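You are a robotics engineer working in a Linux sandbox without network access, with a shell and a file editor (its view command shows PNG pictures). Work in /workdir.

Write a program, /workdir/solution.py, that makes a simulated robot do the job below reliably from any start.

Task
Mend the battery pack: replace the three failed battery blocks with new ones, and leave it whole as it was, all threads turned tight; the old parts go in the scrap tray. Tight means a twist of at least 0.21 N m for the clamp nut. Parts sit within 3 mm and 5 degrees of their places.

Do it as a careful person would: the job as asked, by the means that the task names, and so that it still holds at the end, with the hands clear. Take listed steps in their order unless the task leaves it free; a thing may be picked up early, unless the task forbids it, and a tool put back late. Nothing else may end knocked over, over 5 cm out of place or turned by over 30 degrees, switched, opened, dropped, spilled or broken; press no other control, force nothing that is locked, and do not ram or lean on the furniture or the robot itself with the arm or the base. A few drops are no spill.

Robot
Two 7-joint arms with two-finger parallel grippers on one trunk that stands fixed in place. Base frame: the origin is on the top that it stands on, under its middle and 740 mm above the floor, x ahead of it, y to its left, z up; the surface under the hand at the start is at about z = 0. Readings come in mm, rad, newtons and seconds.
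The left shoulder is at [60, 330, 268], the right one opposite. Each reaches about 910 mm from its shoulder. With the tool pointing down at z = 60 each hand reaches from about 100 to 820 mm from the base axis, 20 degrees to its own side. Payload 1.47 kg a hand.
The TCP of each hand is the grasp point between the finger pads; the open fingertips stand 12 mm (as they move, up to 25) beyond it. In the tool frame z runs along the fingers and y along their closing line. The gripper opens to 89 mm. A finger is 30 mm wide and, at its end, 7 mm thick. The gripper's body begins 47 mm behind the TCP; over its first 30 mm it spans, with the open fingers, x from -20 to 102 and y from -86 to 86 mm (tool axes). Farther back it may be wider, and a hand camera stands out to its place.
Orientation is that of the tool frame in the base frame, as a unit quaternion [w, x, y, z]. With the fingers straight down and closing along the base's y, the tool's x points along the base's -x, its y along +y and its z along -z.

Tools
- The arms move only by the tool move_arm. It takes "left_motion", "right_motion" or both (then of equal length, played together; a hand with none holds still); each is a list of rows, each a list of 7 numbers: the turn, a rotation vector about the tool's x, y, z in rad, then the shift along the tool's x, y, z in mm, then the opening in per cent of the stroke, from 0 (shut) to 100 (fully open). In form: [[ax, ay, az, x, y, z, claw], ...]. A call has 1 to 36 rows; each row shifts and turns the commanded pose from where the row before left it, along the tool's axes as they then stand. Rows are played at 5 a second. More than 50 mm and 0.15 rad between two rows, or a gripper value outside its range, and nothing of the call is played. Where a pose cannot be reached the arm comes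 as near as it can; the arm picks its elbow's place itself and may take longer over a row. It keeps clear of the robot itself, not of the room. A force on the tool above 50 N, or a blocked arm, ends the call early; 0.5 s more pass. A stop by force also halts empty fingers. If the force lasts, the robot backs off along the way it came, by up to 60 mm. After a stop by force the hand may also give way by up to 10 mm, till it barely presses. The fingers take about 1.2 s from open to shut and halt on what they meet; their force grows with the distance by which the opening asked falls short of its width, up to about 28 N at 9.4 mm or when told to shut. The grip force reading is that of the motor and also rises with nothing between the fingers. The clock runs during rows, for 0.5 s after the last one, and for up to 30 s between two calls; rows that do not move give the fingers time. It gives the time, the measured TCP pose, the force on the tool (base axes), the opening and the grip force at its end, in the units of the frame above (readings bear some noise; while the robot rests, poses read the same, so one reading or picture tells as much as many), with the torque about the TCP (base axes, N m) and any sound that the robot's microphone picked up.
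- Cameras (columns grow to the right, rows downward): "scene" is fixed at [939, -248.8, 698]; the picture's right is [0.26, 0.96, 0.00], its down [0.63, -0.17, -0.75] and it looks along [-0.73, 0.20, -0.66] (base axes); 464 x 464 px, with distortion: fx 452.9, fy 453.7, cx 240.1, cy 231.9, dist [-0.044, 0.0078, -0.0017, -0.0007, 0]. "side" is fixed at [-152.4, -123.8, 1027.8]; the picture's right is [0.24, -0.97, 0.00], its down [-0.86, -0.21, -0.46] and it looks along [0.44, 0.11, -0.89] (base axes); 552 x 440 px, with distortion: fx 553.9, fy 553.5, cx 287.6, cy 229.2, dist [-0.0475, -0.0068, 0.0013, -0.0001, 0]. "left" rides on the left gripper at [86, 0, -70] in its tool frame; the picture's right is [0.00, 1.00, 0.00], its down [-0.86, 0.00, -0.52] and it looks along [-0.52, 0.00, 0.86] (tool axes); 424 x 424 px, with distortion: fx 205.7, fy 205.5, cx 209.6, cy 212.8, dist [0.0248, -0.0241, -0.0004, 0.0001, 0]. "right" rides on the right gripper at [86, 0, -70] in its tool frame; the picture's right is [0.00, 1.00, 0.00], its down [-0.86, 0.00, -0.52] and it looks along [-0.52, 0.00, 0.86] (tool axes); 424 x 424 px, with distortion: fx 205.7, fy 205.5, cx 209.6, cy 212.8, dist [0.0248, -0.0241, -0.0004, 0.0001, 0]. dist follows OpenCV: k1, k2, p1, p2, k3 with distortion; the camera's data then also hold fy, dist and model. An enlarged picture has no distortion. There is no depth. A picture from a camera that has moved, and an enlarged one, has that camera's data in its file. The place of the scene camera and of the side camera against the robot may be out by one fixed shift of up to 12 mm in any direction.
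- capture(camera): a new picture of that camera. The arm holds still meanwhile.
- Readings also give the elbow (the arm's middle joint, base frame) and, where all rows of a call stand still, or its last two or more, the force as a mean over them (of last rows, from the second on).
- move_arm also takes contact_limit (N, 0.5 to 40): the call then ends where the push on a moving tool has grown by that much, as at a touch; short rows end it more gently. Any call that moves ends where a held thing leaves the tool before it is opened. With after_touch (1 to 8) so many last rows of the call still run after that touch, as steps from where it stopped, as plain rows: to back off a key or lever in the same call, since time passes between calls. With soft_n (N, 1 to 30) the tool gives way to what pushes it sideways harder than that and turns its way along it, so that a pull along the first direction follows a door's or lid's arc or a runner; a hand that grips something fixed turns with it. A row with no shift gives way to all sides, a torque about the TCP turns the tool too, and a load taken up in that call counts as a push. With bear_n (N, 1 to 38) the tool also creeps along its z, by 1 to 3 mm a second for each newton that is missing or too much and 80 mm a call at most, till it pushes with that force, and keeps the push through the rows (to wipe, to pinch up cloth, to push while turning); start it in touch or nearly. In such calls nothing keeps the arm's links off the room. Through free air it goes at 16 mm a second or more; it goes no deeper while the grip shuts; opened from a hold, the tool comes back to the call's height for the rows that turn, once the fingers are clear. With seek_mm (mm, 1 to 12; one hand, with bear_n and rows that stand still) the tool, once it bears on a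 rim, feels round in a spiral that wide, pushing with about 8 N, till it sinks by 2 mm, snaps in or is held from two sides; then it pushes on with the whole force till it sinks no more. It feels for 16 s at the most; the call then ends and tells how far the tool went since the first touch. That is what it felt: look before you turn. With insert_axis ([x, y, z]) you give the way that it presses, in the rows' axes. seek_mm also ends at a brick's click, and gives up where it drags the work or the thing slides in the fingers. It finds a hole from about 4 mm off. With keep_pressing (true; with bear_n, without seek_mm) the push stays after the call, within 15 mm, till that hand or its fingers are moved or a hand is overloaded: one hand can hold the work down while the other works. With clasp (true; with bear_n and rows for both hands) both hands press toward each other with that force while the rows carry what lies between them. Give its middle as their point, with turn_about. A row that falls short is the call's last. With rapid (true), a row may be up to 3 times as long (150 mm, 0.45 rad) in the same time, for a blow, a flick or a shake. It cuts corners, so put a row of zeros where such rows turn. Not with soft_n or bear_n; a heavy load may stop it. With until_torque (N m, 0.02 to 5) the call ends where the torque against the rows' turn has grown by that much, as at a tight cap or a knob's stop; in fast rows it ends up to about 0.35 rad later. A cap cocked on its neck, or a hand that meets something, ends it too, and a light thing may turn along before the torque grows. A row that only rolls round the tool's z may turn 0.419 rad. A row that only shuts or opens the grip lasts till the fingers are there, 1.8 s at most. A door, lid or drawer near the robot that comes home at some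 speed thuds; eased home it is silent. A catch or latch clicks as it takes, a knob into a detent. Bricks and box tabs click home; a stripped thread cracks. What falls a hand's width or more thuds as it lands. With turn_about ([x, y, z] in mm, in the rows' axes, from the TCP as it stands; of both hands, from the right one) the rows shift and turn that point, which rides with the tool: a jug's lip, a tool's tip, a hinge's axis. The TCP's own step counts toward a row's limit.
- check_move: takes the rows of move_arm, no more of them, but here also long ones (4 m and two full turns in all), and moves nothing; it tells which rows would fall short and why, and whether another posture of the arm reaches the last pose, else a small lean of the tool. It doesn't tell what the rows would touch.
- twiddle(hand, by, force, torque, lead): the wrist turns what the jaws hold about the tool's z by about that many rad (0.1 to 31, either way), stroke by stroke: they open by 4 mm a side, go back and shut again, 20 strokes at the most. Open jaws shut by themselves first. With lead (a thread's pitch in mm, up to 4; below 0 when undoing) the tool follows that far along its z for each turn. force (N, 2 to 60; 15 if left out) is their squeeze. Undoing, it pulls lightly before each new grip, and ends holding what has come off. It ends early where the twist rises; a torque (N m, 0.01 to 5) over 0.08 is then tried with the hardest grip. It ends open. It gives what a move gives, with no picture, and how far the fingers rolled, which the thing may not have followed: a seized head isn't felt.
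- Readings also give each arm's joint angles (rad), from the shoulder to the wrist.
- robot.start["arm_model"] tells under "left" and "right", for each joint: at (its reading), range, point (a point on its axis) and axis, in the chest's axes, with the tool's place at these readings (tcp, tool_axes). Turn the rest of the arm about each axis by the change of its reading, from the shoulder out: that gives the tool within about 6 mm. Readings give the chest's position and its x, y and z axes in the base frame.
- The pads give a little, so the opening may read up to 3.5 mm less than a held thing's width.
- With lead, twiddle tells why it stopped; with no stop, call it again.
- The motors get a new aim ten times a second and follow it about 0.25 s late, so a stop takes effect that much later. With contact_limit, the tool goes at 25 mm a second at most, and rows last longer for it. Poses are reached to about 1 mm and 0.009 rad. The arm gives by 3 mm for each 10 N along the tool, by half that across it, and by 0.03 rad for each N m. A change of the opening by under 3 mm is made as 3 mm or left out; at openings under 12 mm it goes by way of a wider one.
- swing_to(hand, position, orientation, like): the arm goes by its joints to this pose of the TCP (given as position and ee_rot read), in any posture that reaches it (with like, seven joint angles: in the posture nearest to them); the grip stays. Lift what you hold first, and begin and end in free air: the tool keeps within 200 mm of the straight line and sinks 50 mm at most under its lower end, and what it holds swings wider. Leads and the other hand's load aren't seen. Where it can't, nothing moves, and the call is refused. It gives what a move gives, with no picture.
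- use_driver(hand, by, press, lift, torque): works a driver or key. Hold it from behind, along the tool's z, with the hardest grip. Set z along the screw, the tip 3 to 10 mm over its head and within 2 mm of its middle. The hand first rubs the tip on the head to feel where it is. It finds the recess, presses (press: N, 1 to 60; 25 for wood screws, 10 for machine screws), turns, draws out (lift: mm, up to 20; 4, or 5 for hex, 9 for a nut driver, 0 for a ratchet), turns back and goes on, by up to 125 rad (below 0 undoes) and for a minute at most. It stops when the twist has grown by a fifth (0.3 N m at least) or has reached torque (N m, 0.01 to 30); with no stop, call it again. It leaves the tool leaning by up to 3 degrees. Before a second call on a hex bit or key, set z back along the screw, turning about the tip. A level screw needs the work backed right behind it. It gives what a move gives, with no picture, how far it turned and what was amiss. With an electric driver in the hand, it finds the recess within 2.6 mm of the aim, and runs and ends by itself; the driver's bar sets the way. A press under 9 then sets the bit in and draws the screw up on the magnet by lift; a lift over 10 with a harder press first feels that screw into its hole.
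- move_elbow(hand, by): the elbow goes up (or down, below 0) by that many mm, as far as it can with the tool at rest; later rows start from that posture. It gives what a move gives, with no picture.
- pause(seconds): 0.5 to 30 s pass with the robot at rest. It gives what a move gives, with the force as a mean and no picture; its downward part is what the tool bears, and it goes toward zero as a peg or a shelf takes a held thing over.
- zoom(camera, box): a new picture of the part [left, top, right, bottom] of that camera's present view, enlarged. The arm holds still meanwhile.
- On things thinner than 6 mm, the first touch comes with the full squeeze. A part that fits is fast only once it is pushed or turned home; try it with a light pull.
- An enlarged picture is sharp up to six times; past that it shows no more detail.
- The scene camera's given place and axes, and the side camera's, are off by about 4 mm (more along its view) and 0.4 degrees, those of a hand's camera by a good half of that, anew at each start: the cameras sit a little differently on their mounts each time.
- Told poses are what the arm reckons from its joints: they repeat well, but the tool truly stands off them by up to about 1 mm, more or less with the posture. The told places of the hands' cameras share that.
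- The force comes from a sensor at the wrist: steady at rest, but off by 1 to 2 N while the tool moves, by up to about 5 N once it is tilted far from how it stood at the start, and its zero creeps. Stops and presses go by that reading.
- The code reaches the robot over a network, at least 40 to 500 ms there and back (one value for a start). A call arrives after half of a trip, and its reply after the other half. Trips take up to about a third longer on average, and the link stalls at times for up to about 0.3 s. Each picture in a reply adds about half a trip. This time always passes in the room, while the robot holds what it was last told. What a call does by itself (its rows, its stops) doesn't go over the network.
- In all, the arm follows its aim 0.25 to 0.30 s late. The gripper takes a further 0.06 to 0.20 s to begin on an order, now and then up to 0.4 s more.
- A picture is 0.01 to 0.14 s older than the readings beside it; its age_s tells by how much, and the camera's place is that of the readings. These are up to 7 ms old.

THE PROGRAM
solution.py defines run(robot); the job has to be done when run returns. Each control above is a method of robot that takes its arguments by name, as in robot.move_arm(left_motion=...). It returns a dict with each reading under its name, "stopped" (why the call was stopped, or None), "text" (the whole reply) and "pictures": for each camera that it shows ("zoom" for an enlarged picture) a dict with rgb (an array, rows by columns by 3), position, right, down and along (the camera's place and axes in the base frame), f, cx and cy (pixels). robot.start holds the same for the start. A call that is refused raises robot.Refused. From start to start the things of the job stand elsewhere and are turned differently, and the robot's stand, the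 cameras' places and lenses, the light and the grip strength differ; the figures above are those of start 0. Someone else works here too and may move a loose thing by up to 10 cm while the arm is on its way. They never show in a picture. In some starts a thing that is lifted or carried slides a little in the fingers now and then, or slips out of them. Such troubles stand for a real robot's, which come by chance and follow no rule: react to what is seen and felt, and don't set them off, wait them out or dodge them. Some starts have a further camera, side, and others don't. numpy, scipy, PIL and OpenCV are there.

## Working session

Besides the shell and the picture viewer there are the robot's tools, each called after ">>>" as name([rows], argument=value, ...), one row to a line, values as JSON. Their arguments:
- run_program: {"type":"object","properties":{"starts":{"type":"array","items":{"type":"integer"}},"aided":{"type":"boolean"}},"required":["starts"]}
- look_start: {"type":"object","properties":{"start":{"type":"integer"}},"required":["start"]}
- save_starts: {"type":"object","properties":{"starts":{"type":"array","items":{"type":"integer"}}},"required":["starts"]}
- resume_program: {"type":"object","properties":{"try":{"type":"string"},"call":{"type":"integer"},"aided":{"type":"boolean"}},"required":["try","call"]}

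Start 0 reads:
clock: 0.0
left_position: [369.9, 127.1, 343.4]
left_ee_rot: [-0.003, 0.002, 1.0, -0.002]
left_ft_force: [0.0, 0.0, 0.0]
left_ft_torque: [0.0, 0.0, 0.0]
left_width: 88.8
left_gripper_force: 0.1
left_joint angles: [1.061, -0.398, -0.389, 2.068, -0.141, 1.447, -2.428]
left_elbow: [44.0, 400.0, 556.8]
right_position: [363.0, -146.6, 330.5]
right_ee_rot: [-0.001, 0.001, 1.0, -0.001]
right_ft_force: [0.0, 0.0, 0.0]
right_ft_torque: [0.0, 0.0, 0.0]
right_width: 88.8
right_gripper_force: 0.1
right_joint angles: [1.059, -0.468, -0.403, 2.152, -0.18, 1.428, -2.419]
right_elbow: [35.0, -417.0, 551.2]
chest position: [0.0, -0.1, 268.0]
chest axes: [[1.0, 0.0004, 0.0], [-0.0004, 1.0, 0.0], [0.0, 0.0, 1.0]]
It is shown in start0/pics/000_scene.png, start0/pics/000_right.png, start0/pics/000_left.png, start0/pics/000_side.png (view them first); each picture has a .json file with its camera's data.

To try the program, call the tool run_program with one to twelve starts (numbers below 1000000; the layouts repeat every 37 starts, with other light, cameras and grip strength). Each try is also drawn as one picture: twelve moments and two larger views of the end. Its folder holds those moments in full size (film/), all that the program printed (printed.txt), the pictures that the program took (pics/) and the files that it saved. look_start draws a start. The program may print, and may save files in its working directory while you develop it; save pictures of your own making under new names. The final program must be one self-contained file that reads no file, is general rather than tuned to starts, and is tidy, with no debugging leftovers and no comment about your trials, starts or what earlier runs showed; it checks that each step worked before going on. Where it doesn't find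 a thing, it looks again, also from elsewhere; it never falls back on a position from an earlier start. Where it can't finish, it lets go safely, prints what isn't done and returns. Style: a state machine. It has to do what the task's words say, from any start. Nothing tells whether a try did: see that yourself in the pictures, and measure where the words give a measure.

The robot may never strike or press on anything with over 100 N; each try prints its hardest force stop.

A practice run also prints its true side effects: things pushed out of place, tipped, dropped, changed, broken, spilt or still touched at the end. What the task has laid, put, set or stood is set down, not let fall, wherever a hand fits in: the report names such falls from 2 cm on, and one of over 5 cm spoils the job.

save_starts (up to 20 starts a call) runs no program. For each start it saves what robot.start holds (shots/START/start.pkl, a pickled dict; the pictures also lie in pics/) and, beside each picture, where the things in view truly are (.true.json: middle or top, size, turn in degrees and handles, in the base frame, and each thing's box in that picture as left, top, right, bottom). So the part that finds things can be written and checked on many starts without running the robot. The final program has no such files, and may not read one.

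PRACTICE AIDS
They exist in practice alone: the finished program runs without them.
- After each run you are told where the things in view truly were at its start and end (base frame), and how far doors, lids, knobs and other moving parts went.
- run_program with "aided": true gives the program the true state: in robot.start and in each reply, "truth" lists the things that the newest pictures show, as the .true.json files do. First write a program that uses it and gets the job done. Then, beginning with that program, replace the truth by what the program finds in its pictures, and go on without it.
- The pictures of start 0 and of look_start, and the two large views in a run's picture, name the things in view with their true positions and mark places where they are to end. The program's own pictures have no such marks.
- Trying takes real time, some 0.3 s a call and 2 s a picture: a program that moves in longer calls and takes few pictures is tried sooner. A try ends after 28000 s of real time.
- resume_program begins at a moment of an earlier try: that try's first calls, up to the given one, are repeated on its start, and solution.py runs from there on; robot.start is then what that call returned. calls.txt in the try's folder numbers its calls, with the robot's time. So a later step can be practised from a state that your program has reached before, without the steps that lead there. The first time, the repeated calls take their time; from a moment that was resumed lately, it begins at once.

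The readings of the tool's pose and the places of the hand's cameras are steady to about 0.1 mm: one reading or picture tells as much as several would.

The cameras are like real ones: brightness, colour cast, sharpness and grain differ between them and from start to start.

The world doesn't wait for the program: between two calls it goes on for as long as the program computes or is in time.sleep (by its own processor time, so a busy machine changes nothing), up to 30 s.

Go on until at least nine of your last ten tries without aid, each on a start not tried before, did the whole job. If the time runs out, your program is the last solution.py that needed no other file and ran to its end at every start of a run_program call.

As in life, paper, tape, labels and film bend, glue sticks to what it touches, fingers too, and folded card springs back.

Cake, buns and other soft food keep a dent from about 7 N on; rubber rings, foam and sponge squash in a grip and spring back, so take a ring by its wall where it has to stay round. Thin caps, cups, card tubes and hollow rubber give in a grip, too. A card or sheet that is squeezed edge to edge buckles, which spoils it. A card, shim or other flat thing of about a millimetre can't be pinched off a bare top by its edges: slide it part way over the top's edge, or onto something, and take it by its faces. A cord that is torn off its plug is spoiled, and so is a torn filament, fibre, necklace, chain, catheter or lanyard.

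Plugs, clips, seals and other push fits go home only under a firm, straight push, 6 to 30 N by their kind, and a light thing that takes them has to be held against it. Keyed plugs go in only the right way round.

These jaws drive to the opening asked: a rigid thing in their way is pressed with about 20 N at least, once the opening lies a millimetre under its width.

```bash
cd /workdir; ls -laR . | head -100; cat start0/pics/*.json; nproc; free -g; python3 --version
```

```text
.:
total 16
drwxr-xr-x  4 agent agent 4096 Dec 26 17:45 .
drwxr-xr-x 22 root  root  4096 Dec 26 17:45 ..
drwxr-xr-x  2 agent agent 4096 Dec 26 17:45 pics
drwxr-xr-x  3 agent agent 4096 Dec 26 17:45 start0

./pics:
total 8
drwxr-xr-x 2 agent agent 4096 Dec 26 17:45 .
drwxr-xr-x 4 agent agent 4096 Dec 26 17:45 ..

./start0:
total 12
drwxr-xr-x 3 agent agent 4096 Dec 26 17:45 .
drwxr-xr-x 4 agent agent 4096 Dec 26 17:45 ..
drwxr-xr-x 2 agent agent 4096 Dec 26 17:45 pics

./start0/pics:
total 1172
drwxr-xr-x 2 agent agent   4096 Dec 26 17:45 .
drwxr-xr-x 3 agent agent   4096 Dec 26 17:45 ..
-rw-r--r-- 1 agent agent    273 Jan  1  1970 000_left.json
-rw-r--r-- 1 agent agent 262157 Jan  1  1970 000_left.png
-rw-r--r-- 1 agent agent    271 Jan  1  1970 000_right.json
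-rw-r--r-- 1 agent agent 294699 Jan  1  1970 000_right.png
-rw-r--r-- 1 agent agent    273 Jan  1  1970 000_scene.json
-rw-r--r-- 1 agent agent 289813 Jan  1  1970 000_scene.png
-rw-r--r-- 1 agent agent    278 Jan  1  1970 000_side.json
-rw-r--r-- 1 agent agent 321667 Jan  1  1970 000_side.png
{"position": [284.7, 127.7, 414.8], "right": [0.0057, 1.0, -0.0026], "down": [0.8591, -0.0035, 0.5119], "along": [0.5119, -0.0052, -0.8591], "f": 205.7, "cx": 209.6, "cy": 212.8, "fy": 205.5, "dist": [0.0248, -0.0241, -0.0004, 0.0001, 0], "model": "radial", "age_s": 0.026}{"position": [277.9, -146.6, 401.3], "right": [0.003, 1.0, -0.0008], "down": [0.8572, -0.0021, 0.515], "along": [0.515, -0.0022, -0.8572], "f": 205.7, "cx": 209.6, "cy": 212.8, "fy": 205.5, "dist": [0.0248, -0.0241, -0.0004, 0.0001, 0], "model": "radial", "age_s": 0.029}{"position": [939.0, -248.8, 698.0], "right": [0.2644, 0.9644, 0.0], "down": [0.6336, -0.1737, -0.7539], "along": [-0.7271, 0.1994, -0.657], "f": 452.9, "cx": 240.1, "cy": 231.9, "fy": 453.7, "dist": [-0.044, 0.0078, -0.0017, -0.0007, 0], "model": "radial", "age_s": 0.057}{"position": [-152.4, -123.8, 1027.8], "right": [0.2353, -0.9719, 0.0], "down": [-0.8642, -0.2092, -0.4576], "along": [0.4448, 0.1077, -0.8891], "f": 553.9, "cx": 287.6, "cy": 229.2, "fy": 553.5, "dist": [-0.0475, -0.0068, 0.0013, -0.0001, 0], "model": "radial", "age_s": 0.038}2
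               total        used        free      shared  buff/cache   available
Mem:               3           0           3           0           0           3
Swap:              0           0           0
Python 3.13.15
```

View /workdir/start0/pics/000_scene.png

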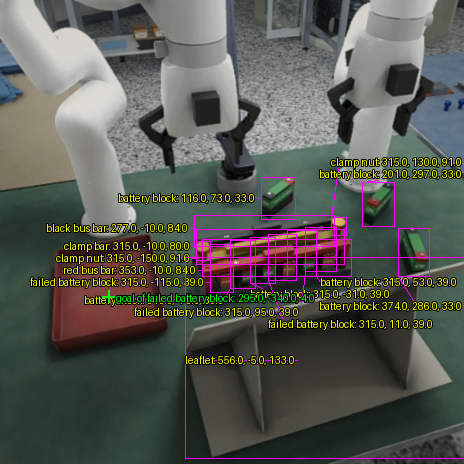

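View /workdir/start0/pics/000_right.png

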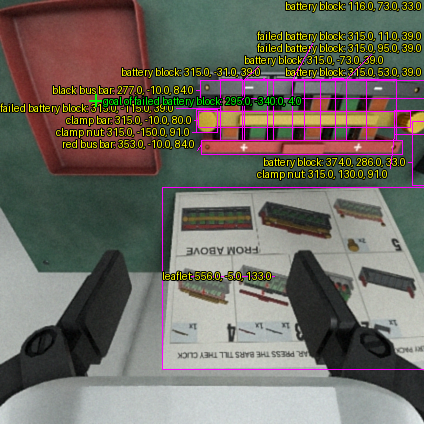

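View /workdir/start0/pics/000_left.png

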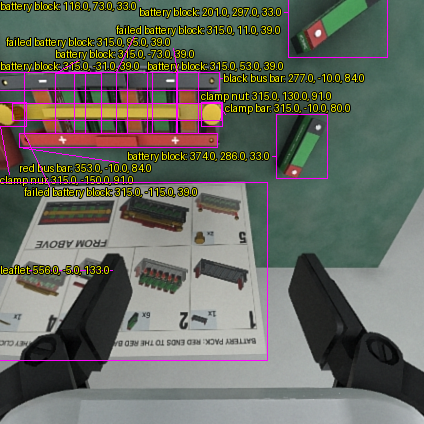

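View /workdir/start0/pics/000_side.png

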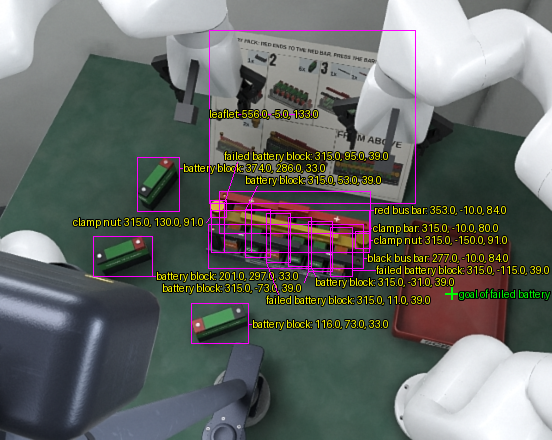

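>>> save_starts(starts=[0,1,2,3,4,5,6,7,8,9,10,11,12,13,14,15,16,17,18,19])

```text
shots/0: start.pkl, pics/000_scene.true.json, pics/000_right.true.json, pics/000_left.true.json, pics/000_side.true.json
shots/1: start.pkl, pics/000_scene.true.json, pics/000_right.true.json, pics/000_left.true.json, pics/000_side.true.json
shots/2: start.pkl, pics/000_scene.true.json, pics/000_right.true.json, pics/000_left.true.json, pics/000_side.true.json
shots/3: start.pkl, pics/000_scene.true.json, pics/000_right.true.json, pics/000_left.true.json, pics/000_side.true.json
shots/4: start.pkl, pics/000_scene.true.json, pics/000_right.true.json, pics/000_left.true.json, pics/000_side.true.json
shots/5: start.pkl, pics/000_scene.true.json, pics/000_right.true.json, pics/000_left.true.json, pics/000_side.true.json
shots/6: start.pkl, pics/000_scene.true.json, pics/000_right.true.json, pics/000_left.true.json, pics/000_side.true.json
shots/7: start.pkl, pics/000_scene.true.json, pics/000_right.true.json, pics/000_left.true.json, pics/000_side.true.json
shots/8: start.pkl, pics/000_scene.true.json, pics/000_right.true.json, pics/000_left.true.json, pics/000_side.true.json
shots/9: start.pkl, pics/000_scene.true.json, pics/000_right.true.json, pics/000_left.true.json, pics/000_side.true.json
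shots/10: start.pkl, pics/000_scene.true.json, pics/000_right.true.json, pics/000_left.true.json, pics/000_side.true.json
shots/11: start.pkl, pics/000_scene.true.json, pics/000_right.true.json, pics/000_left.true.json, pics/000_side.true.json
shots/12: start.pkl, pics/000_scene.true.json, pics/000_right.true.json, pics/000_left.true.json, pics/000_side.true.json
shots/13: start.pkl, pics/000_scene.true.json, pics/000_right.true.json, pics/000_left.true.json, pics/000_side.true.json
shots/14: start.pkl, pics/000_scene.true.json, pics/000_right.true.json, pics/000_left.true.json, pics/000_side.true.json
shots/15: start.pkl, pics/000_scene.true.json, pics/000_right.true.json, pics/000_left.true.json, pics/000_side.true.json
shots/16: start.pkl, pics/000_scene.true.json, pics/000_right.true.json, pics/000_left.true.json, pics/000_side.true.json
shots/17: start.pkl, pics/000_scene.true.json, pics/000_right.true.json, pics/000_left.true.json, pics/000_side.true.json
shots/18: start.pkl, pics/000_scene.true.json, pics/000_right.true.json, pics/000_left.true.json, pics/000_side.true.json
shots/19: start.pkl, pics/000_scene.true.json, pics/000_right.true.json, pics/000_left.true.json, pics/000_side.true.json
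```

```bash
cd /workdir; ls shots/*/pics | head -60; cat shots/0/pics/000_scene.true.json; python3 -c "
import pickle
s=pickle.load(open('shots/0/start.pkl','rb'))
for k,v in s.items():
    if k=='pictures':
        for c,p in v.items(): print(c,{a:(b.shape if a=='rgb' else b) for a,b in p.items()})
    else: print(k,repr(v))
"; pip list 2>/dev/null
```

```text
shots/0/pics:
000_left.json
000_left.png
000_left.true.json
000_right.json
000_right.png
000_right.true.json
000_scene.json
000_scene.png
000_scene.true.json
000_side.json
000_side.png
000_side.true.json

shots/1/pics:
000_left.json
000_left.png
000_left.true.json
000_right.json
000_right.png
000_right.true.json
000_scene.json
000_scene.png
000_scene.true.json
000_side.json
000_side.png
000_side.true.json

shots/10/pics:
000_left.json
000_left.png
000_left.true.json
000_right.json
000_right.png
000_right.true.json
000_scene.json
000_scene.png
000_scene.true.json
000_side.json
000_side.png
000_side.true.json

shots/11/pics:
000_left.json
000_left.png
000_left.true.json
000_right.json
000_right.png
000_right.true.json
000_scene.json
000_scene.png
000_scene.true.json
000_side.json
000_side.png
000_side.true.json

shots/12/pics:
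000_left.json
000_left.png
000_left.true.json
{"time_s": 0.0, "things": [{"name": "battery block", "centre": [201.0, 297.0, 33.0], "size": [25.0, 96.0, 66.0], "yaw": -143.0, "tilt": 0, "foot_top_z": [0.0, 66.0], "box": [362, 182, 394, 226]}, {"name": "battery block", "centre": [315.0, 53.0, 39.0], "size": [25.0, 96.0, 66.0], "yaw": -90.0, "tilt": 0, "foot_top_z": [6.0, 72.0], "box": [287, 230, 316, 276]}, {"name": "battery block", "centre": [116.0, 73.0, 33.0], "size": [25.0, 96.0, 66.0], "yaw": 34.0, "tilt": 0, "foot_top_z": [0.0, 66.0], "box": [261, 177, 295, 219]}, {"name": "battery block", "centre": [315.0, -31.0, 39.0], "size": [25.0, 96.0, 66.0], "yaw": -90.0, "tilt": 0, "foot_top_z": [6.0, 72.0], "box": [250, 237, 275, 283]}, {"name": "battery block", "centre": [315.0, -73.0, 39.0], "size": [25.0, 96.0, 66.0], "yaw": -90.0, "tilt": 0, "foot_top_z": [6.0, 72.0], "box": [230, 240, 255, 288]}, {"name": "battery block", "centre": [374.0, 286.0, 33.0], "size": [25.0, 96.0, 66.0], "yaw": -106.0, "tilt": 0, "foot_top_z": [0.0, 66.0], "box": [398, 228, 429, 276]}, {"name": "clamp bar", "centre": [315.0, -10.0, 80.0], "size": [306.0, 20.0, 24.0], "yaw": -90.0, "tilt": 0, "foot_top_z": [68.0, 92.0], "box": [196, 229, 344, 264]}, {"name": "red bus bar", "centre": [353.0, -10.0, 84.0], "size": [298.0, 16.0, 24.0], "yaw": -90.0, "tilt": 0, "foot_top_z": [72.0, 96.0], "box": [202, 239, 351, 276]}, {"name": "black bus bar", "centre": [277.0, -10.0, 84.0], "size": [298.0, 16.0, 24.0], "yaw": -90.0, "tilt": 0, "foot_top_z": [72.0, 96.0], "box": [194, 215, 334, 246]}, {"name": "clamp nut", "centre": [315.0, 130.0, 91.0], "size": [28.0, 28.0, 30.0], "yaw": -90.0, "tilt": 0, "foot_top_z": [76.0, 106.0], "box": [331, 217, 346, 235]}, {"name": "clamp nut", "centre": [315.0, -150.0, 91.0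], "size": [28.0, 28.0, 30.0], "yaw": -90.0, "tilt": 0, "foot_top_z": [76.0, 106.0], "box": [196, 241, 210, 260]}, {"name": "failed battery block", "centre": [315.0, 95.0, 39.0], "size": [25.0, 96.0, 66.0], "yaw": -90.0, "tilt": 0, "foot_top_z": [6.0, 72.0], "box": [305, 227, 336, 271]}, {"name": "failed battery block", "centre": [315.0, 11.0, 39.0], "size": [25.0, 96.0, 66.0], "yaw": -90.0, "tilt": 0, "foot_top_z": [6.0, 72.0], "box": [268, 234, 296, 280]}, {"name": "failed battery block", "centre": [315.0, -115.0, 39.0], "size": [25.0, 96.0, 66.0], "yaw": -90.0, "tilt": 0, "foot_top_z": [6.0, 72.0], "box": [210, 244, 233, 292]}, {"name": "scrap tray", "top": [295.0, -340.0, 4.0], "size": [192.0, 232.0], "yaw": -90.0}, {"name": "leaflet", "centre": [556.0, -5.0, 133.0], "size": [420.0, 193.0, 265.0], "yaw": -88.0, "tilt": 0, "foot_top_z": [0.0, 265.0], "box": [185, 257, 483, 458]}]}stopped None
text 'clock: 0.0\nleft_position: [369.9, 127.1, 343.4]\nleft_ee_rot: [-0.003, 0.002, 1.0, -0.002]\nleft_ft_force: [0.0, 0.0, 0.0]\nleft_ft_torque: [0.0, 0.0, 0.0]\nleft_width: 88.8\nleft_gripper_force: 0.1\nleft_joint angles: [1.061, -0.398, -0.389, 2.068, -0.141, 1.447, -2.428]\nleft_elbow: [44.0, 400.0, 556.8]\nright_position: [363.0, -146.6, 330.5]\nright_ee_rot: [-0.001, 0.001, 1.0, -0.001]\nright_ft_force: [0.0, 0.0, 0.0]\nright_ft_torque: [0.0, 0.0, 0.0]\nright_width: 88.8\nright_gripper_force: 0.1\nright_joint angles: [1.059, -0.468, -0.403, 2.152, -0.18, 1.428, -2.419]\nright_elbow: [35.0, -417.0, 551.2]\nchest position: [0.0, -0.1, 268.0]\nchest axes: [[1.0, 0.0004, 0.0], [-0.0004, 1.0, 0.0], [0.0, 0.0, 1.0]]'
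clock 0.0
left_position [369.9, 127.1, 343.4]
left_ee_rot [-0.003, 0.002, 1.0, -0.002]
left_ft_force [0.0, 0.0, 0.0]
left_ft_torque [0.0, 0.0, 0.0]
left_width 88.8
left_gripper_force 0.1
left_joint angles [1.061, -0.398, -0.389, 2.068, -0.141, 1.447, -2.428]
left_elbow [44.0, 400.0, 556.8]
right_position [363.0, -146.6, 330.5]
right_ee_rot [-0.001, 0.001, 1.0, -0.001]
right_ft_force [0.0, 0.0, 0.0]
right_ft_torque [0.0, 0.0, 0.0]
right_width 88.8
right_gripper_force 0.1
right_joint angles [1.059, -0.468, -0.403, 2.152, -0.18, 1.428, -2.419]
right_elbow [35.0, -417.0, 551.2]
chest position [0.0, -0.1, 268.0]
chest axes [[1.0, 0.0004, 0.0], [-0.0004, 1.0, 0.0], [0.0, 0.0, 1.0]]
scene {'position': array([ 939. , -248.8,  698. ]), 'right': array([0.2644, 0.9644, 0.    ]), 'down': array([ 0.6336, -0.1737, -0.7539]), 'along': array([-0.7271,  0.1994, -0.657 ]), 'f': 452.9, 'cx': 240.1, 'cy': 231.9, 'fy': 453.7, 'dist': array([-0.044 ,  0.0078, -0.0017, -0.0007,  0.    ]), 'model': 'radial', 'age_s': 0.057, 'rgb': (464, 464, 3)}
right {'position': array([ 277.9, -146.6,  401.3]), 'right': array([ 3.e-03,  1.e+00, -8.e-04]), 'down': array([ 0.8572, -0.0021,  0.515 ]), 'along': array([ 0.515 , -0.0022, -0.8572]), 'f': 205.7, 'cx': 209.6, 'cy': 212.8, 'fy': 205.5, 'dist': array([ 0.0248, -0.0241, -0.0004,  0.0001,  0.    ]), 'model': 'radial', 'age_s': 0.029, 'rgb': (424, 424, 3)}
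left {'position': array([284.7, 127.7, 414.8]), 'right': array([ 0.0057,  1.    , -0.0026]), 'down': array([ 0.8591, -0.0035,  0.5119]), 'along': array([ 0.5119, -0.0052, -0.8591]), 'f': 205.7, 'cx': 209.6, 'cy': 212.8, 'fy': 205.5, 'dist': array([ 0.0248, -0.0241, -0.0004,  0.0001,  0.    ]), 'model': 'radial', 'age_s': 0.026, 'rgb': (424, 424, 3)}
side {'position': array([-152.4, -123.8, 1027.8]), 'right': array([ 0.2353, -0.9719,  0.    ]), 'down': array([-0.8642, -0.2092, -0.4576]), 'along': array([ 0.4448,  0.1077, -0.8891]), 'f': 553.9, 'cx': 287.6, 'cy': 229.2, 'fy': 553.5, 'dist': array([-0.0475, -0.0068,  0.0013, -0.0001,  0.    ]), 'model': 'radial', 'age_s': 0.038, 'rgb': (440, 552, 3)}
arm_model {'left': {'at': [1.06151, -0.39741, -0.38834, 2.06787, -0.14172, 1.44758, -2.4274], 'range': [[-3.05433, 3.05433], [-2.02458, 2.05949], [-3.05433, 3.05433], [-0.05236, 3.15905], [-3.05433, 3.05433], [-1.65806, 3.10669], [-3.05433, 3.05433]], 'point': [[60.0, 330.0, 0.0], [60.0, 330.0, 0.0], [4.7, 429.0, 270.2], [43.9, 399.6, 289.0], [314.3, 178.0, 322.3], [314.3, 178.0, 322.3], [370.9, 127.6, 225.1]], 'axis': [[0.0, 0.0, -1.0], [0.8731, 0.4875, 0.0], [0.1887, -0.3379, -0.9221], [0.6379, 0.7561, -0.1466], [-0.7463, 0.6538, 0.1248], [0.6583, 0.7527, -0.0064], [0.0058, 0.0035, 1.0]], 'slides': [False, False, False, False, False, False, False], 'tcp': [370.0, 127.1, 75.3], 'tool_axes': [[-1.0, 0.0044, 0.0057], [0.0044, 1.0, -0.0035], [-0.0058, -0.0035, -1.0]]}, 'right': {'at': [1.05872, -0.46688, -0.40247, 2.15199, -0.17925, 1.42838, -2.4185], 'range': [[-3.05433, 3.05433], [-2.02458, 2.05949], [-3.05433, 3.05433], [-0.05236, 3.15905], [-3.05433, 3.05433], [-1.65806, 3.10669], [-3.05433, 3.05433]], 'point': [[60.0, -330.0, 0.0], [60.0, -330.0, 0.0], [-4.6, -445.0, 261.7],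 [34.4, -417.4, 283.4], [306.3, -196.7, 309.5], [306.3, -196.7, 309.5], [363.2, -146.7, 212.4]], 'axis': [[0.0, 0.0, 1.0], [-0.8717, 0.4901, 0.0], [-0.2206, -0.3923, 0.893], [-0.6306, 0.7558, 0.1763], [0.7431, 0.6535, -0.1441], [-0.6605, 0.7509, -0.0002], [-0.0015, -0.0016, -1.0]], 'slides': [False, False, False, False, False, False, False], 'tcp': [363.0, -146.9, 62.6], 'tool_axes': [[-1.0, 0.0017, 0.0015], [0.0017, 1.0, -0.0016], [-0.0015, -0.0016, -1.0]]}}
```

```bash
cd /workdir; mkdir -p tmp; cat > tools_mont.py <<'EOF'
import sys, cv2, numpy as np
def mont(files, out, cols=4, scale=1.0, labels=None):
    ims=[cv2.imread(f) if isinstance(f,str) else f for f in files]
    ims=[cv2.resize(i,None,fx=scale,fy=scale,interpolation=cv2.INTER_CUBIC if scale>1 else cv2.INTER_AREA) for i in ims]
    h=max(i.shape[0] for i in ims); w=max(i.shape[1] for i in ims)
    rows=(len(ims)+cols-1)//cols
    M=np.zeros((rows*h,cols*w,3),np.uint8)
    for k,i in enumerate(ims):
        M[(k//cols)*h:(k//cols)*h+i.shape[0],(k%cols)*w:(k%cols)*w+i.shape[1]]=i
        if labels: cv2.putText(M,str(labels[k]),((k%cols)*w+4,(k//cols)*h+16),0,0.55,(0,255,255),2)
    cv2.imwrite(out,M)
if __name__=='__main__':
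    mont(sys.argv[4:],sys.argv[1],int(sys.argv[2]),float(sys.argv[3]),[f.split('/')[-1][:-4] for f in sys.argv[4:]])
EOF
python3 -c "
from tools_mont import *
mont([f'shots/{i}/pics/000_side.png' for i in range(12)],'tmp/m.png',4,0.9,list(range(12)))
mont([f'shots/0/pics/000_{c}.png' for c in ['left','right','side','scene']],'tmp/m2.png',2,2)
"
```

```text
(no output)
```

View /workdir/tmp/m.png

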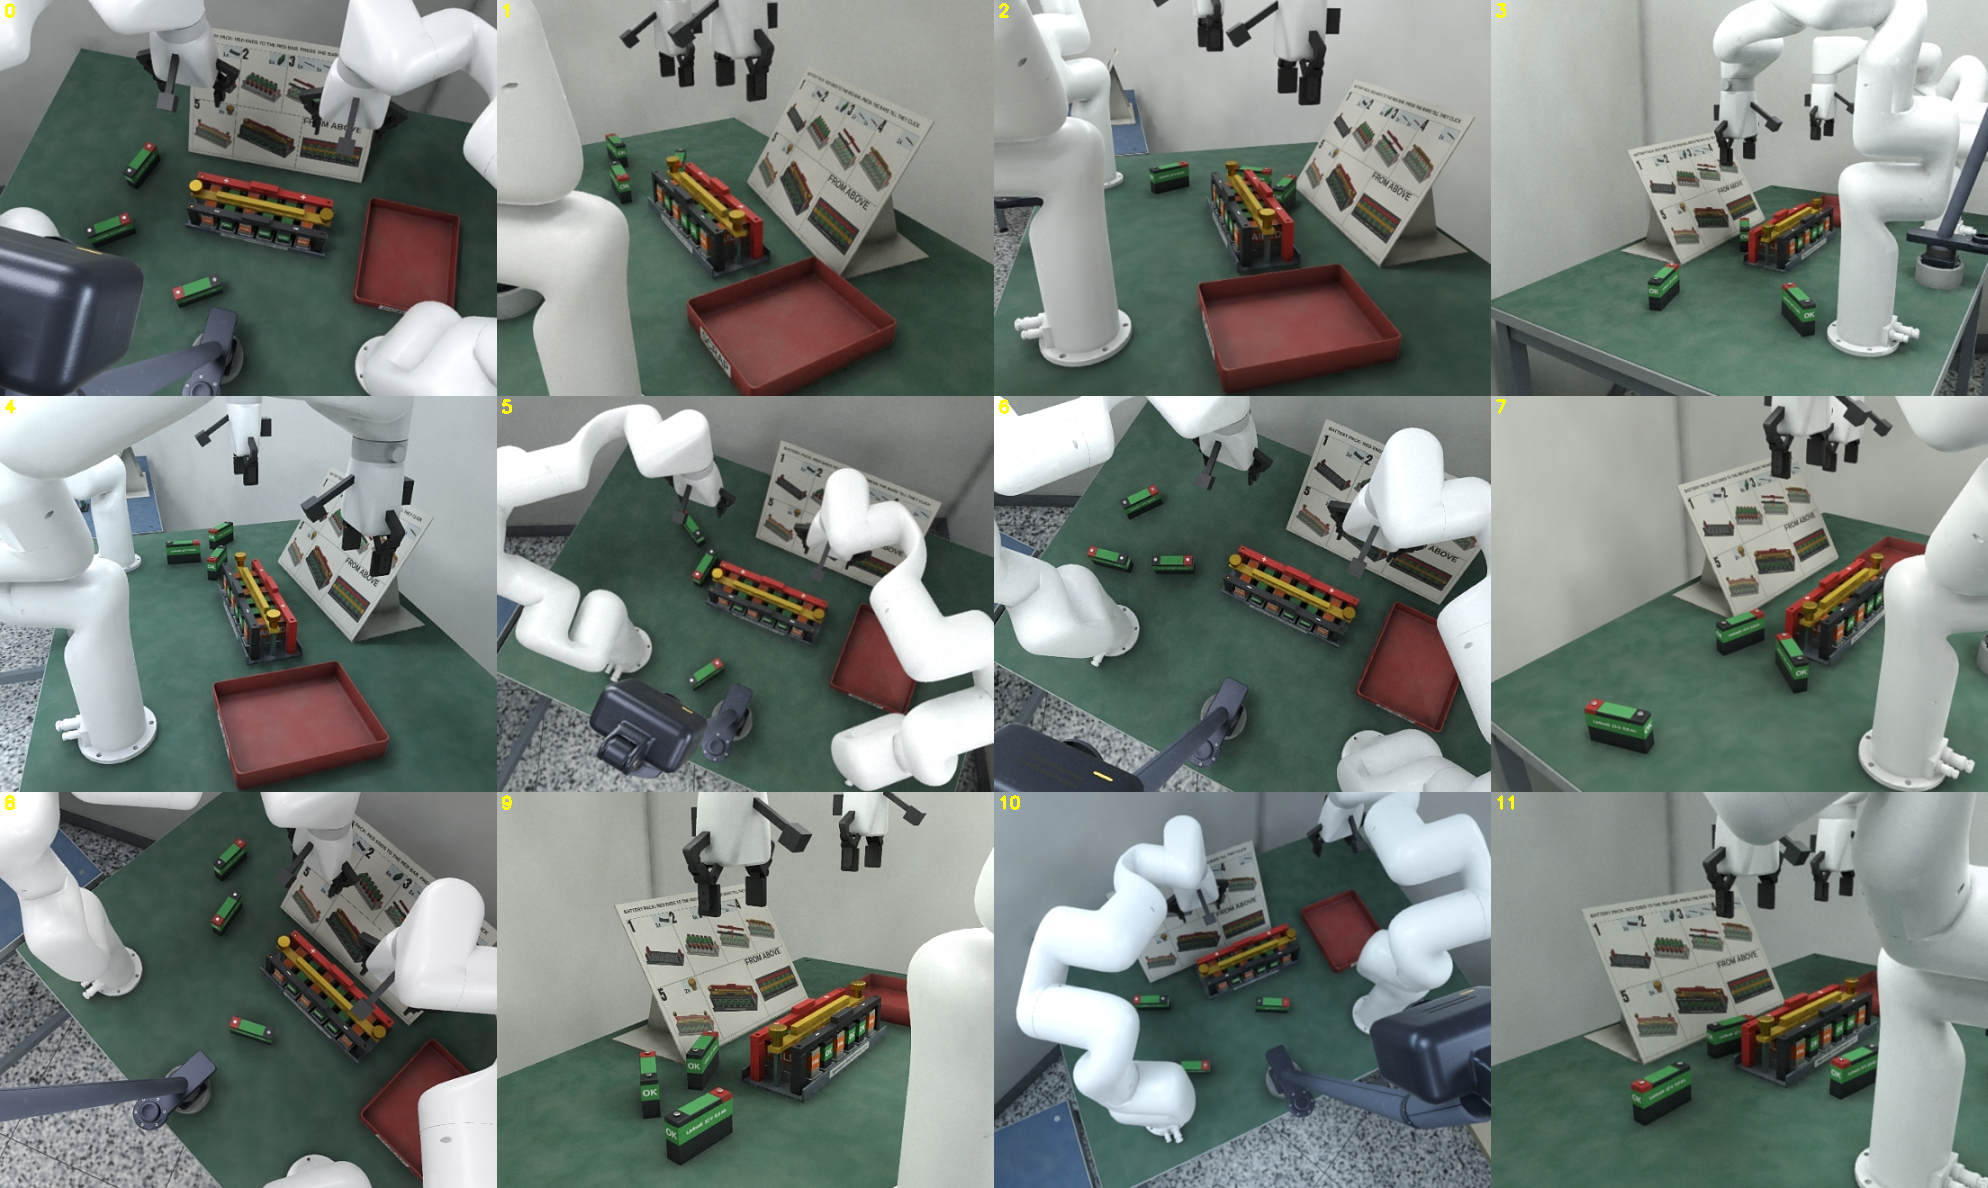

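View /workdir/tmp/m2.png

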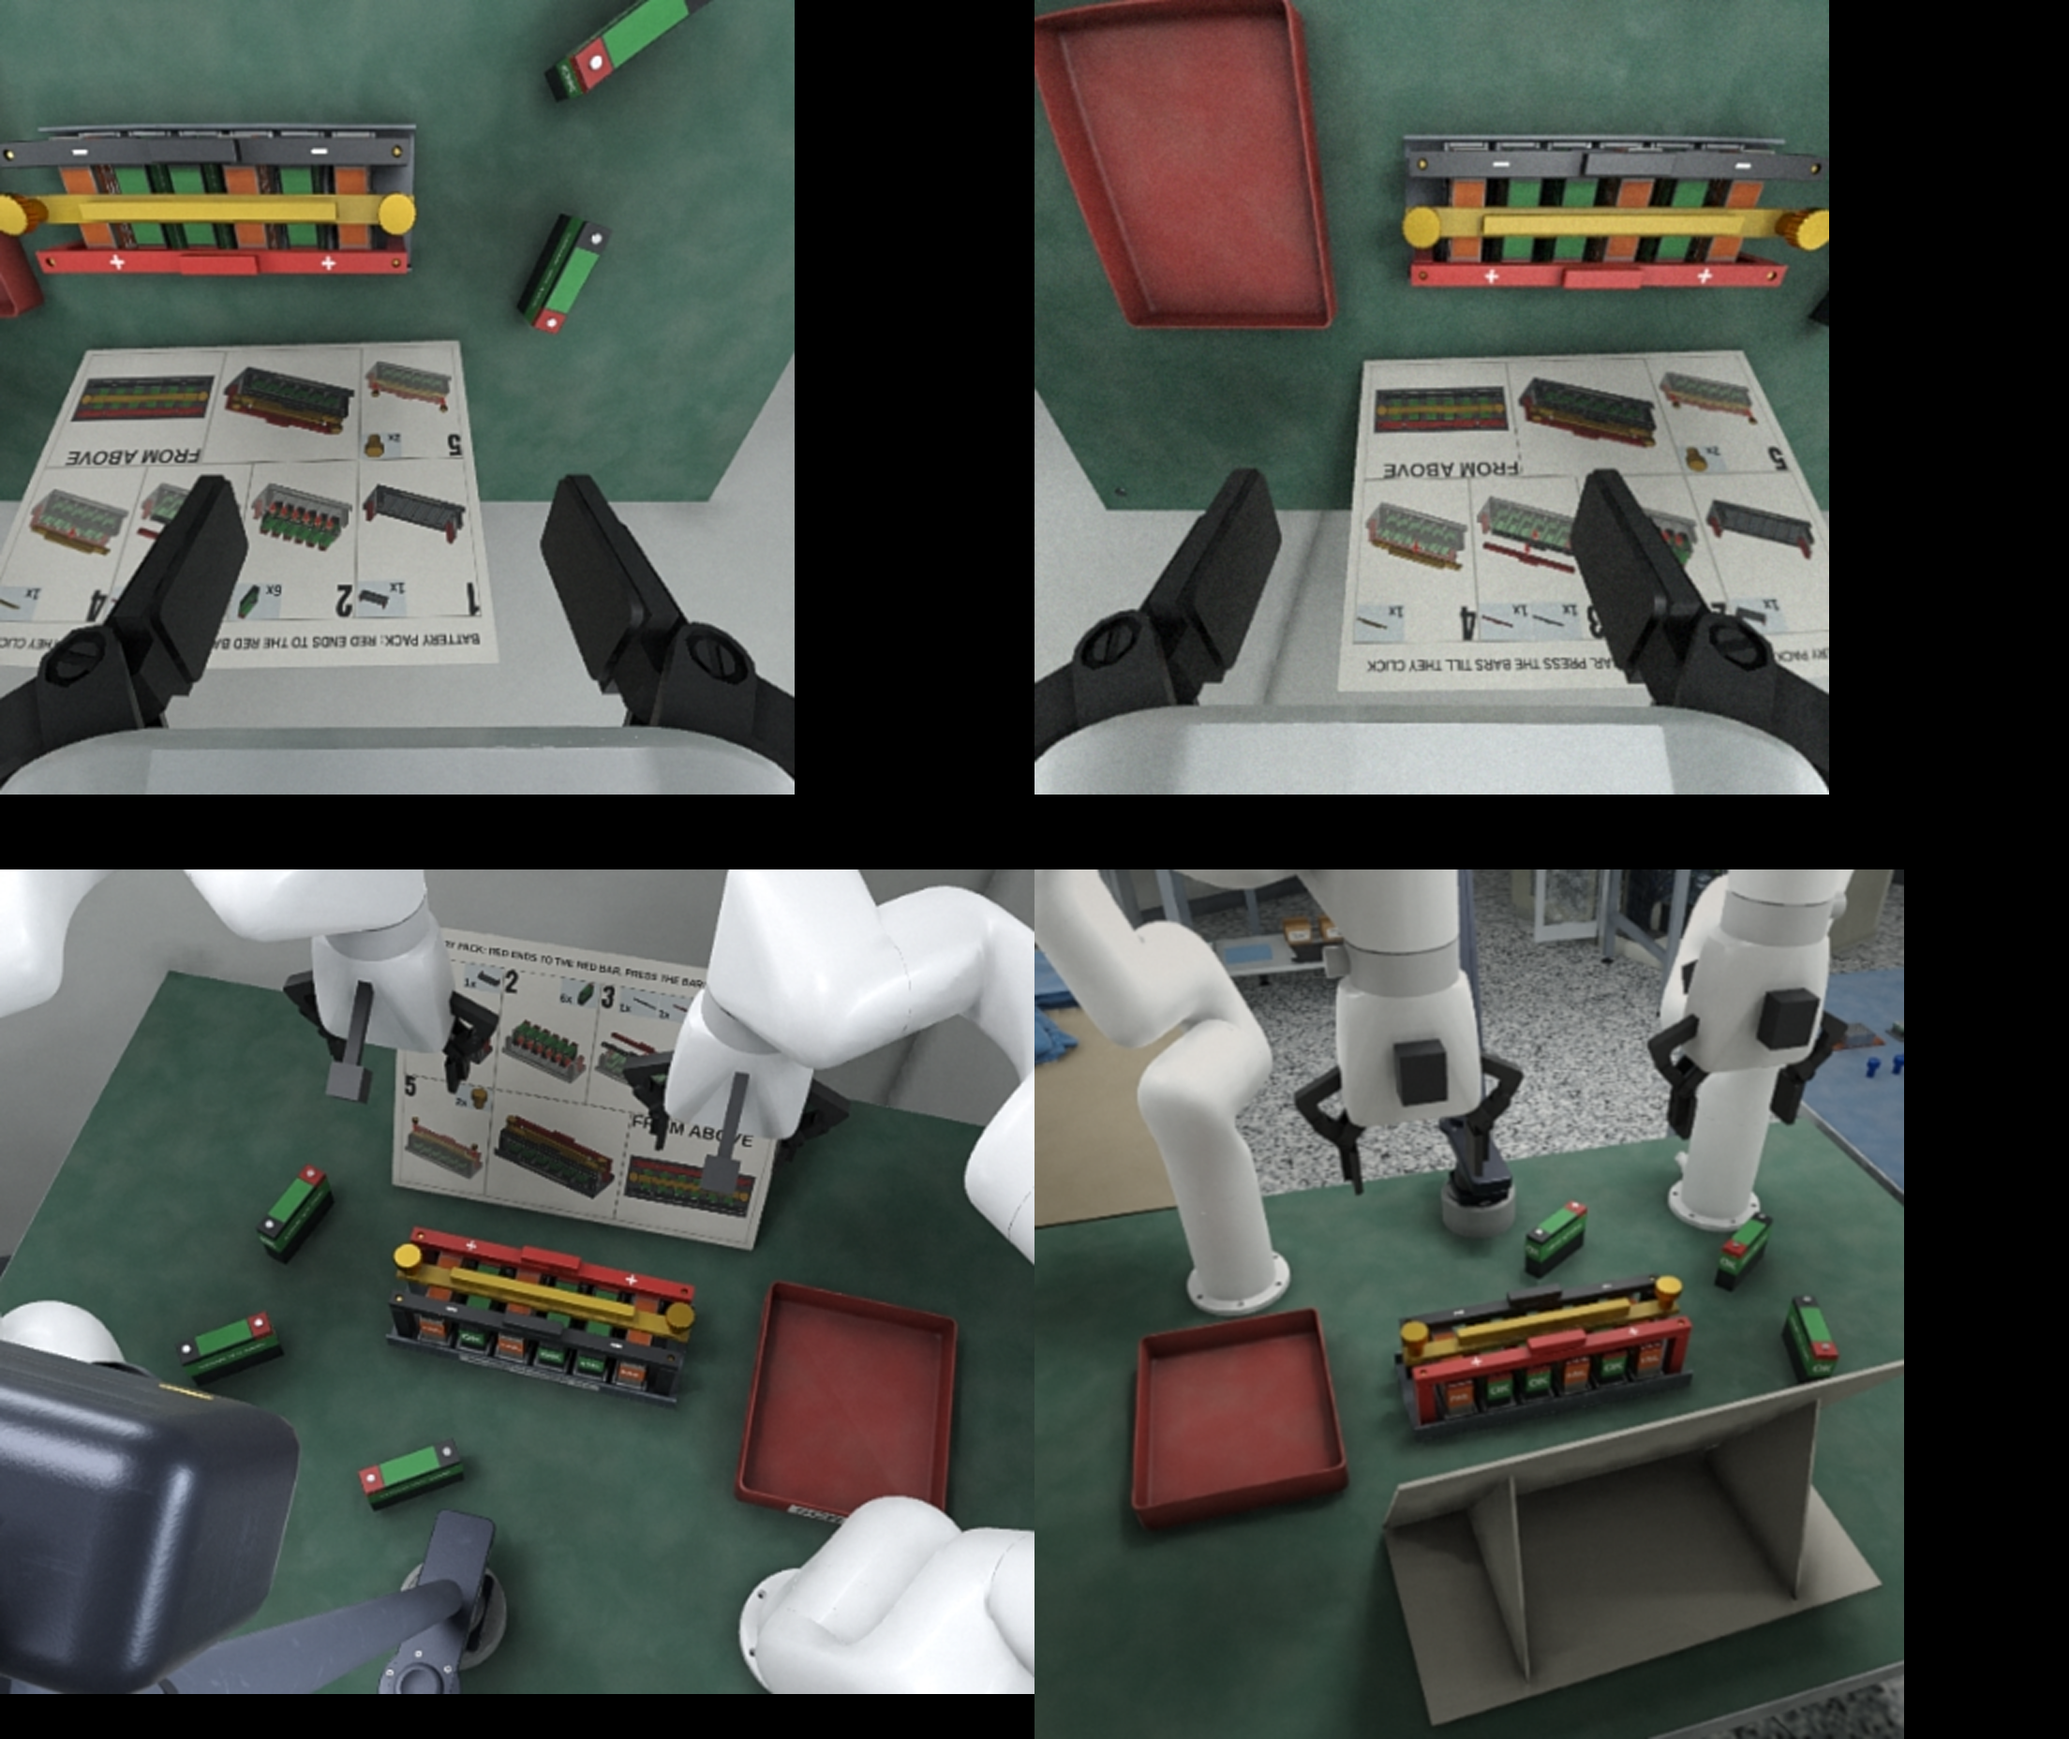

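```bash
cd /workdir; cat > tools_truth.py <<'EOF'
import json,glob,sys,pickle
import numpy as np
def truth(i):
    T={}
    for f in glob.glob(f'shots/{i}/pics/*.true.json'):
        for t in json.load(open(f))['things']:
            p=t.get('centre',t.get('top'))
            T[(t['name'],tuple(p))]=t
    return list(T.values())
if __name__=='__main__':
  for i in map(int,sys.argv[1:]):
    T=truth(i)
    s=pickle.load(open(f'shots/{i}/start.pkl','rb'))
    print('---',i,list(s['pictures']), s['left_position'],s['right_position'],s['chest position'], s['pictures']['scene']['position'])
    g=lambda n:[t for t in T if t['name']==n]
    print(' clamp',[(t['centre'],t['yaw']) for t in g('clamp bar')],'red',[(t['centre']) for t in g('red bus bar')],'tray',[(t['top'],t['yaw'],t['size']) for t in g('scrap tray')],'leaf',[(t['centre'],t['yaw']) for t in g('leaflet')])
    print(' new',[(t['centre'],t['yaw']) for t in g('battery block') if t['centre'][2]<g('failed battery block')[0]['centre'][2]-2])
    print(' failed',[(t['centre'],t['yaw']) for t in g('failed battery block')], 'others',set(t['name'] for t in T)-{'clamp bar','red bus bar','black bus bar','scrap tray','leaflet','battery block','failed battery block','clamp nut'})
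EOF
python3 tools_truth.py $(seq 0 19)
```

```text
--- 0 ['scene', 'right', 'left', 'side'] [369.9, 127.1, 343.4] [363.0, -146.6, 330.5] [0.0, -0.1, 268.0] [ 939.  -248.8  698. ]
 clamp [([315.0, -10.0, 80.0], -90.0)] red [[353.0, -10.0, 84.0]] tray [([295.0, -340.0, 4.0], -90.0, [192.0, 232.0])] leaf [([556.0, -5.0, 133.0], -88.0)]
 new [([201.0, 297.0, 33.0], -143.0), ([116.0, 73.0, 33.0], 34.0), ([374.0, 286.0, 33.0], -106.0)]
 failed [([315.0, 95.0, 39.0], -90.0), ([315.0, 11.0, 39.0], -90.0), ([315.0, -115.0, 39.0], -90.0)] others set()
--- 1 ['scene', 'right', 'left', 'side'] [404.6, 224.3, 266.6] [382.0, -85.9, 318.6] [0.1, -0.2, 267.9] [ 857.9 -429.9  793.5]
 clamp [([365.0, 40.0, 80.0], -90.0)] red [[403.0, 40.0, 84.0]] tray [([345.0, -290.0, 4.0], -90.0, [192.0, 232.0])] leaf []
 new [([419.0, 282.0, 33.0], 151.0), ([275.0, 282.0, 33.0], 175.0), ([326.0, 476.0, 33.0], 0.0)]
 failed [([365.0, 145.0, 39.0], -90.0), ([365.0, 61.0, 39.0], -90.0), ([365.0, -65.0, 39.0], -90.0)] others {'battery cradle'}
--- 2 ['scene', 'right', 'left', 'side'] [318.3, 41.3, 366.2] [401.1, -230.7, 313.9] [-0.1, -0.1, 267.7] [ 915.9 -410.4  765.5]
 clamp [([365.0, -60.0, 80.0], -90.0)] red [[403.0, -60.0, 84.0]] tray [([345.0, -390.0, 4.0], -90.0, [192.0, 232.0])] leaf []
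 new [([480.0, 45.0, 33.0], -38.0), ([430.0, 154.0, 33.0], -120.0), ([238.0, 227.0, 33.0], -69.0)]
 failed [([365.0, 45.0, 39.0], -90.0), ([365.0, -39.0, 39.0], -90.0), ([365.0, -165.0, 39.0], -90.0)] others {'battery cradle'}
--- 3 ['scene', 'right', 'left', 'side'] [442.4, 134.2, 256.7] [434.1, -330.5, 256.9] [-0.0, -0.1, 268.1] [  -5.7 -586.1  828.6]Traceback (most recent call last):
  File "/workdir/tools_truth.py", line 16, in <module>
    print(' clamp',[(t['centre'],t['yaw']) for t in g('clamp bar')],'red',[(t['centre']) for t in g('red bus bar')],'tray',[(t['top'],t['yaw'],t['size']) for t in g('scrap tray')],'leaf',[(t['centre'],t['yaw']) for t in g('leaflet')])
                                                                                                                             ~^^^^^^^
KeyError: 'top'
```

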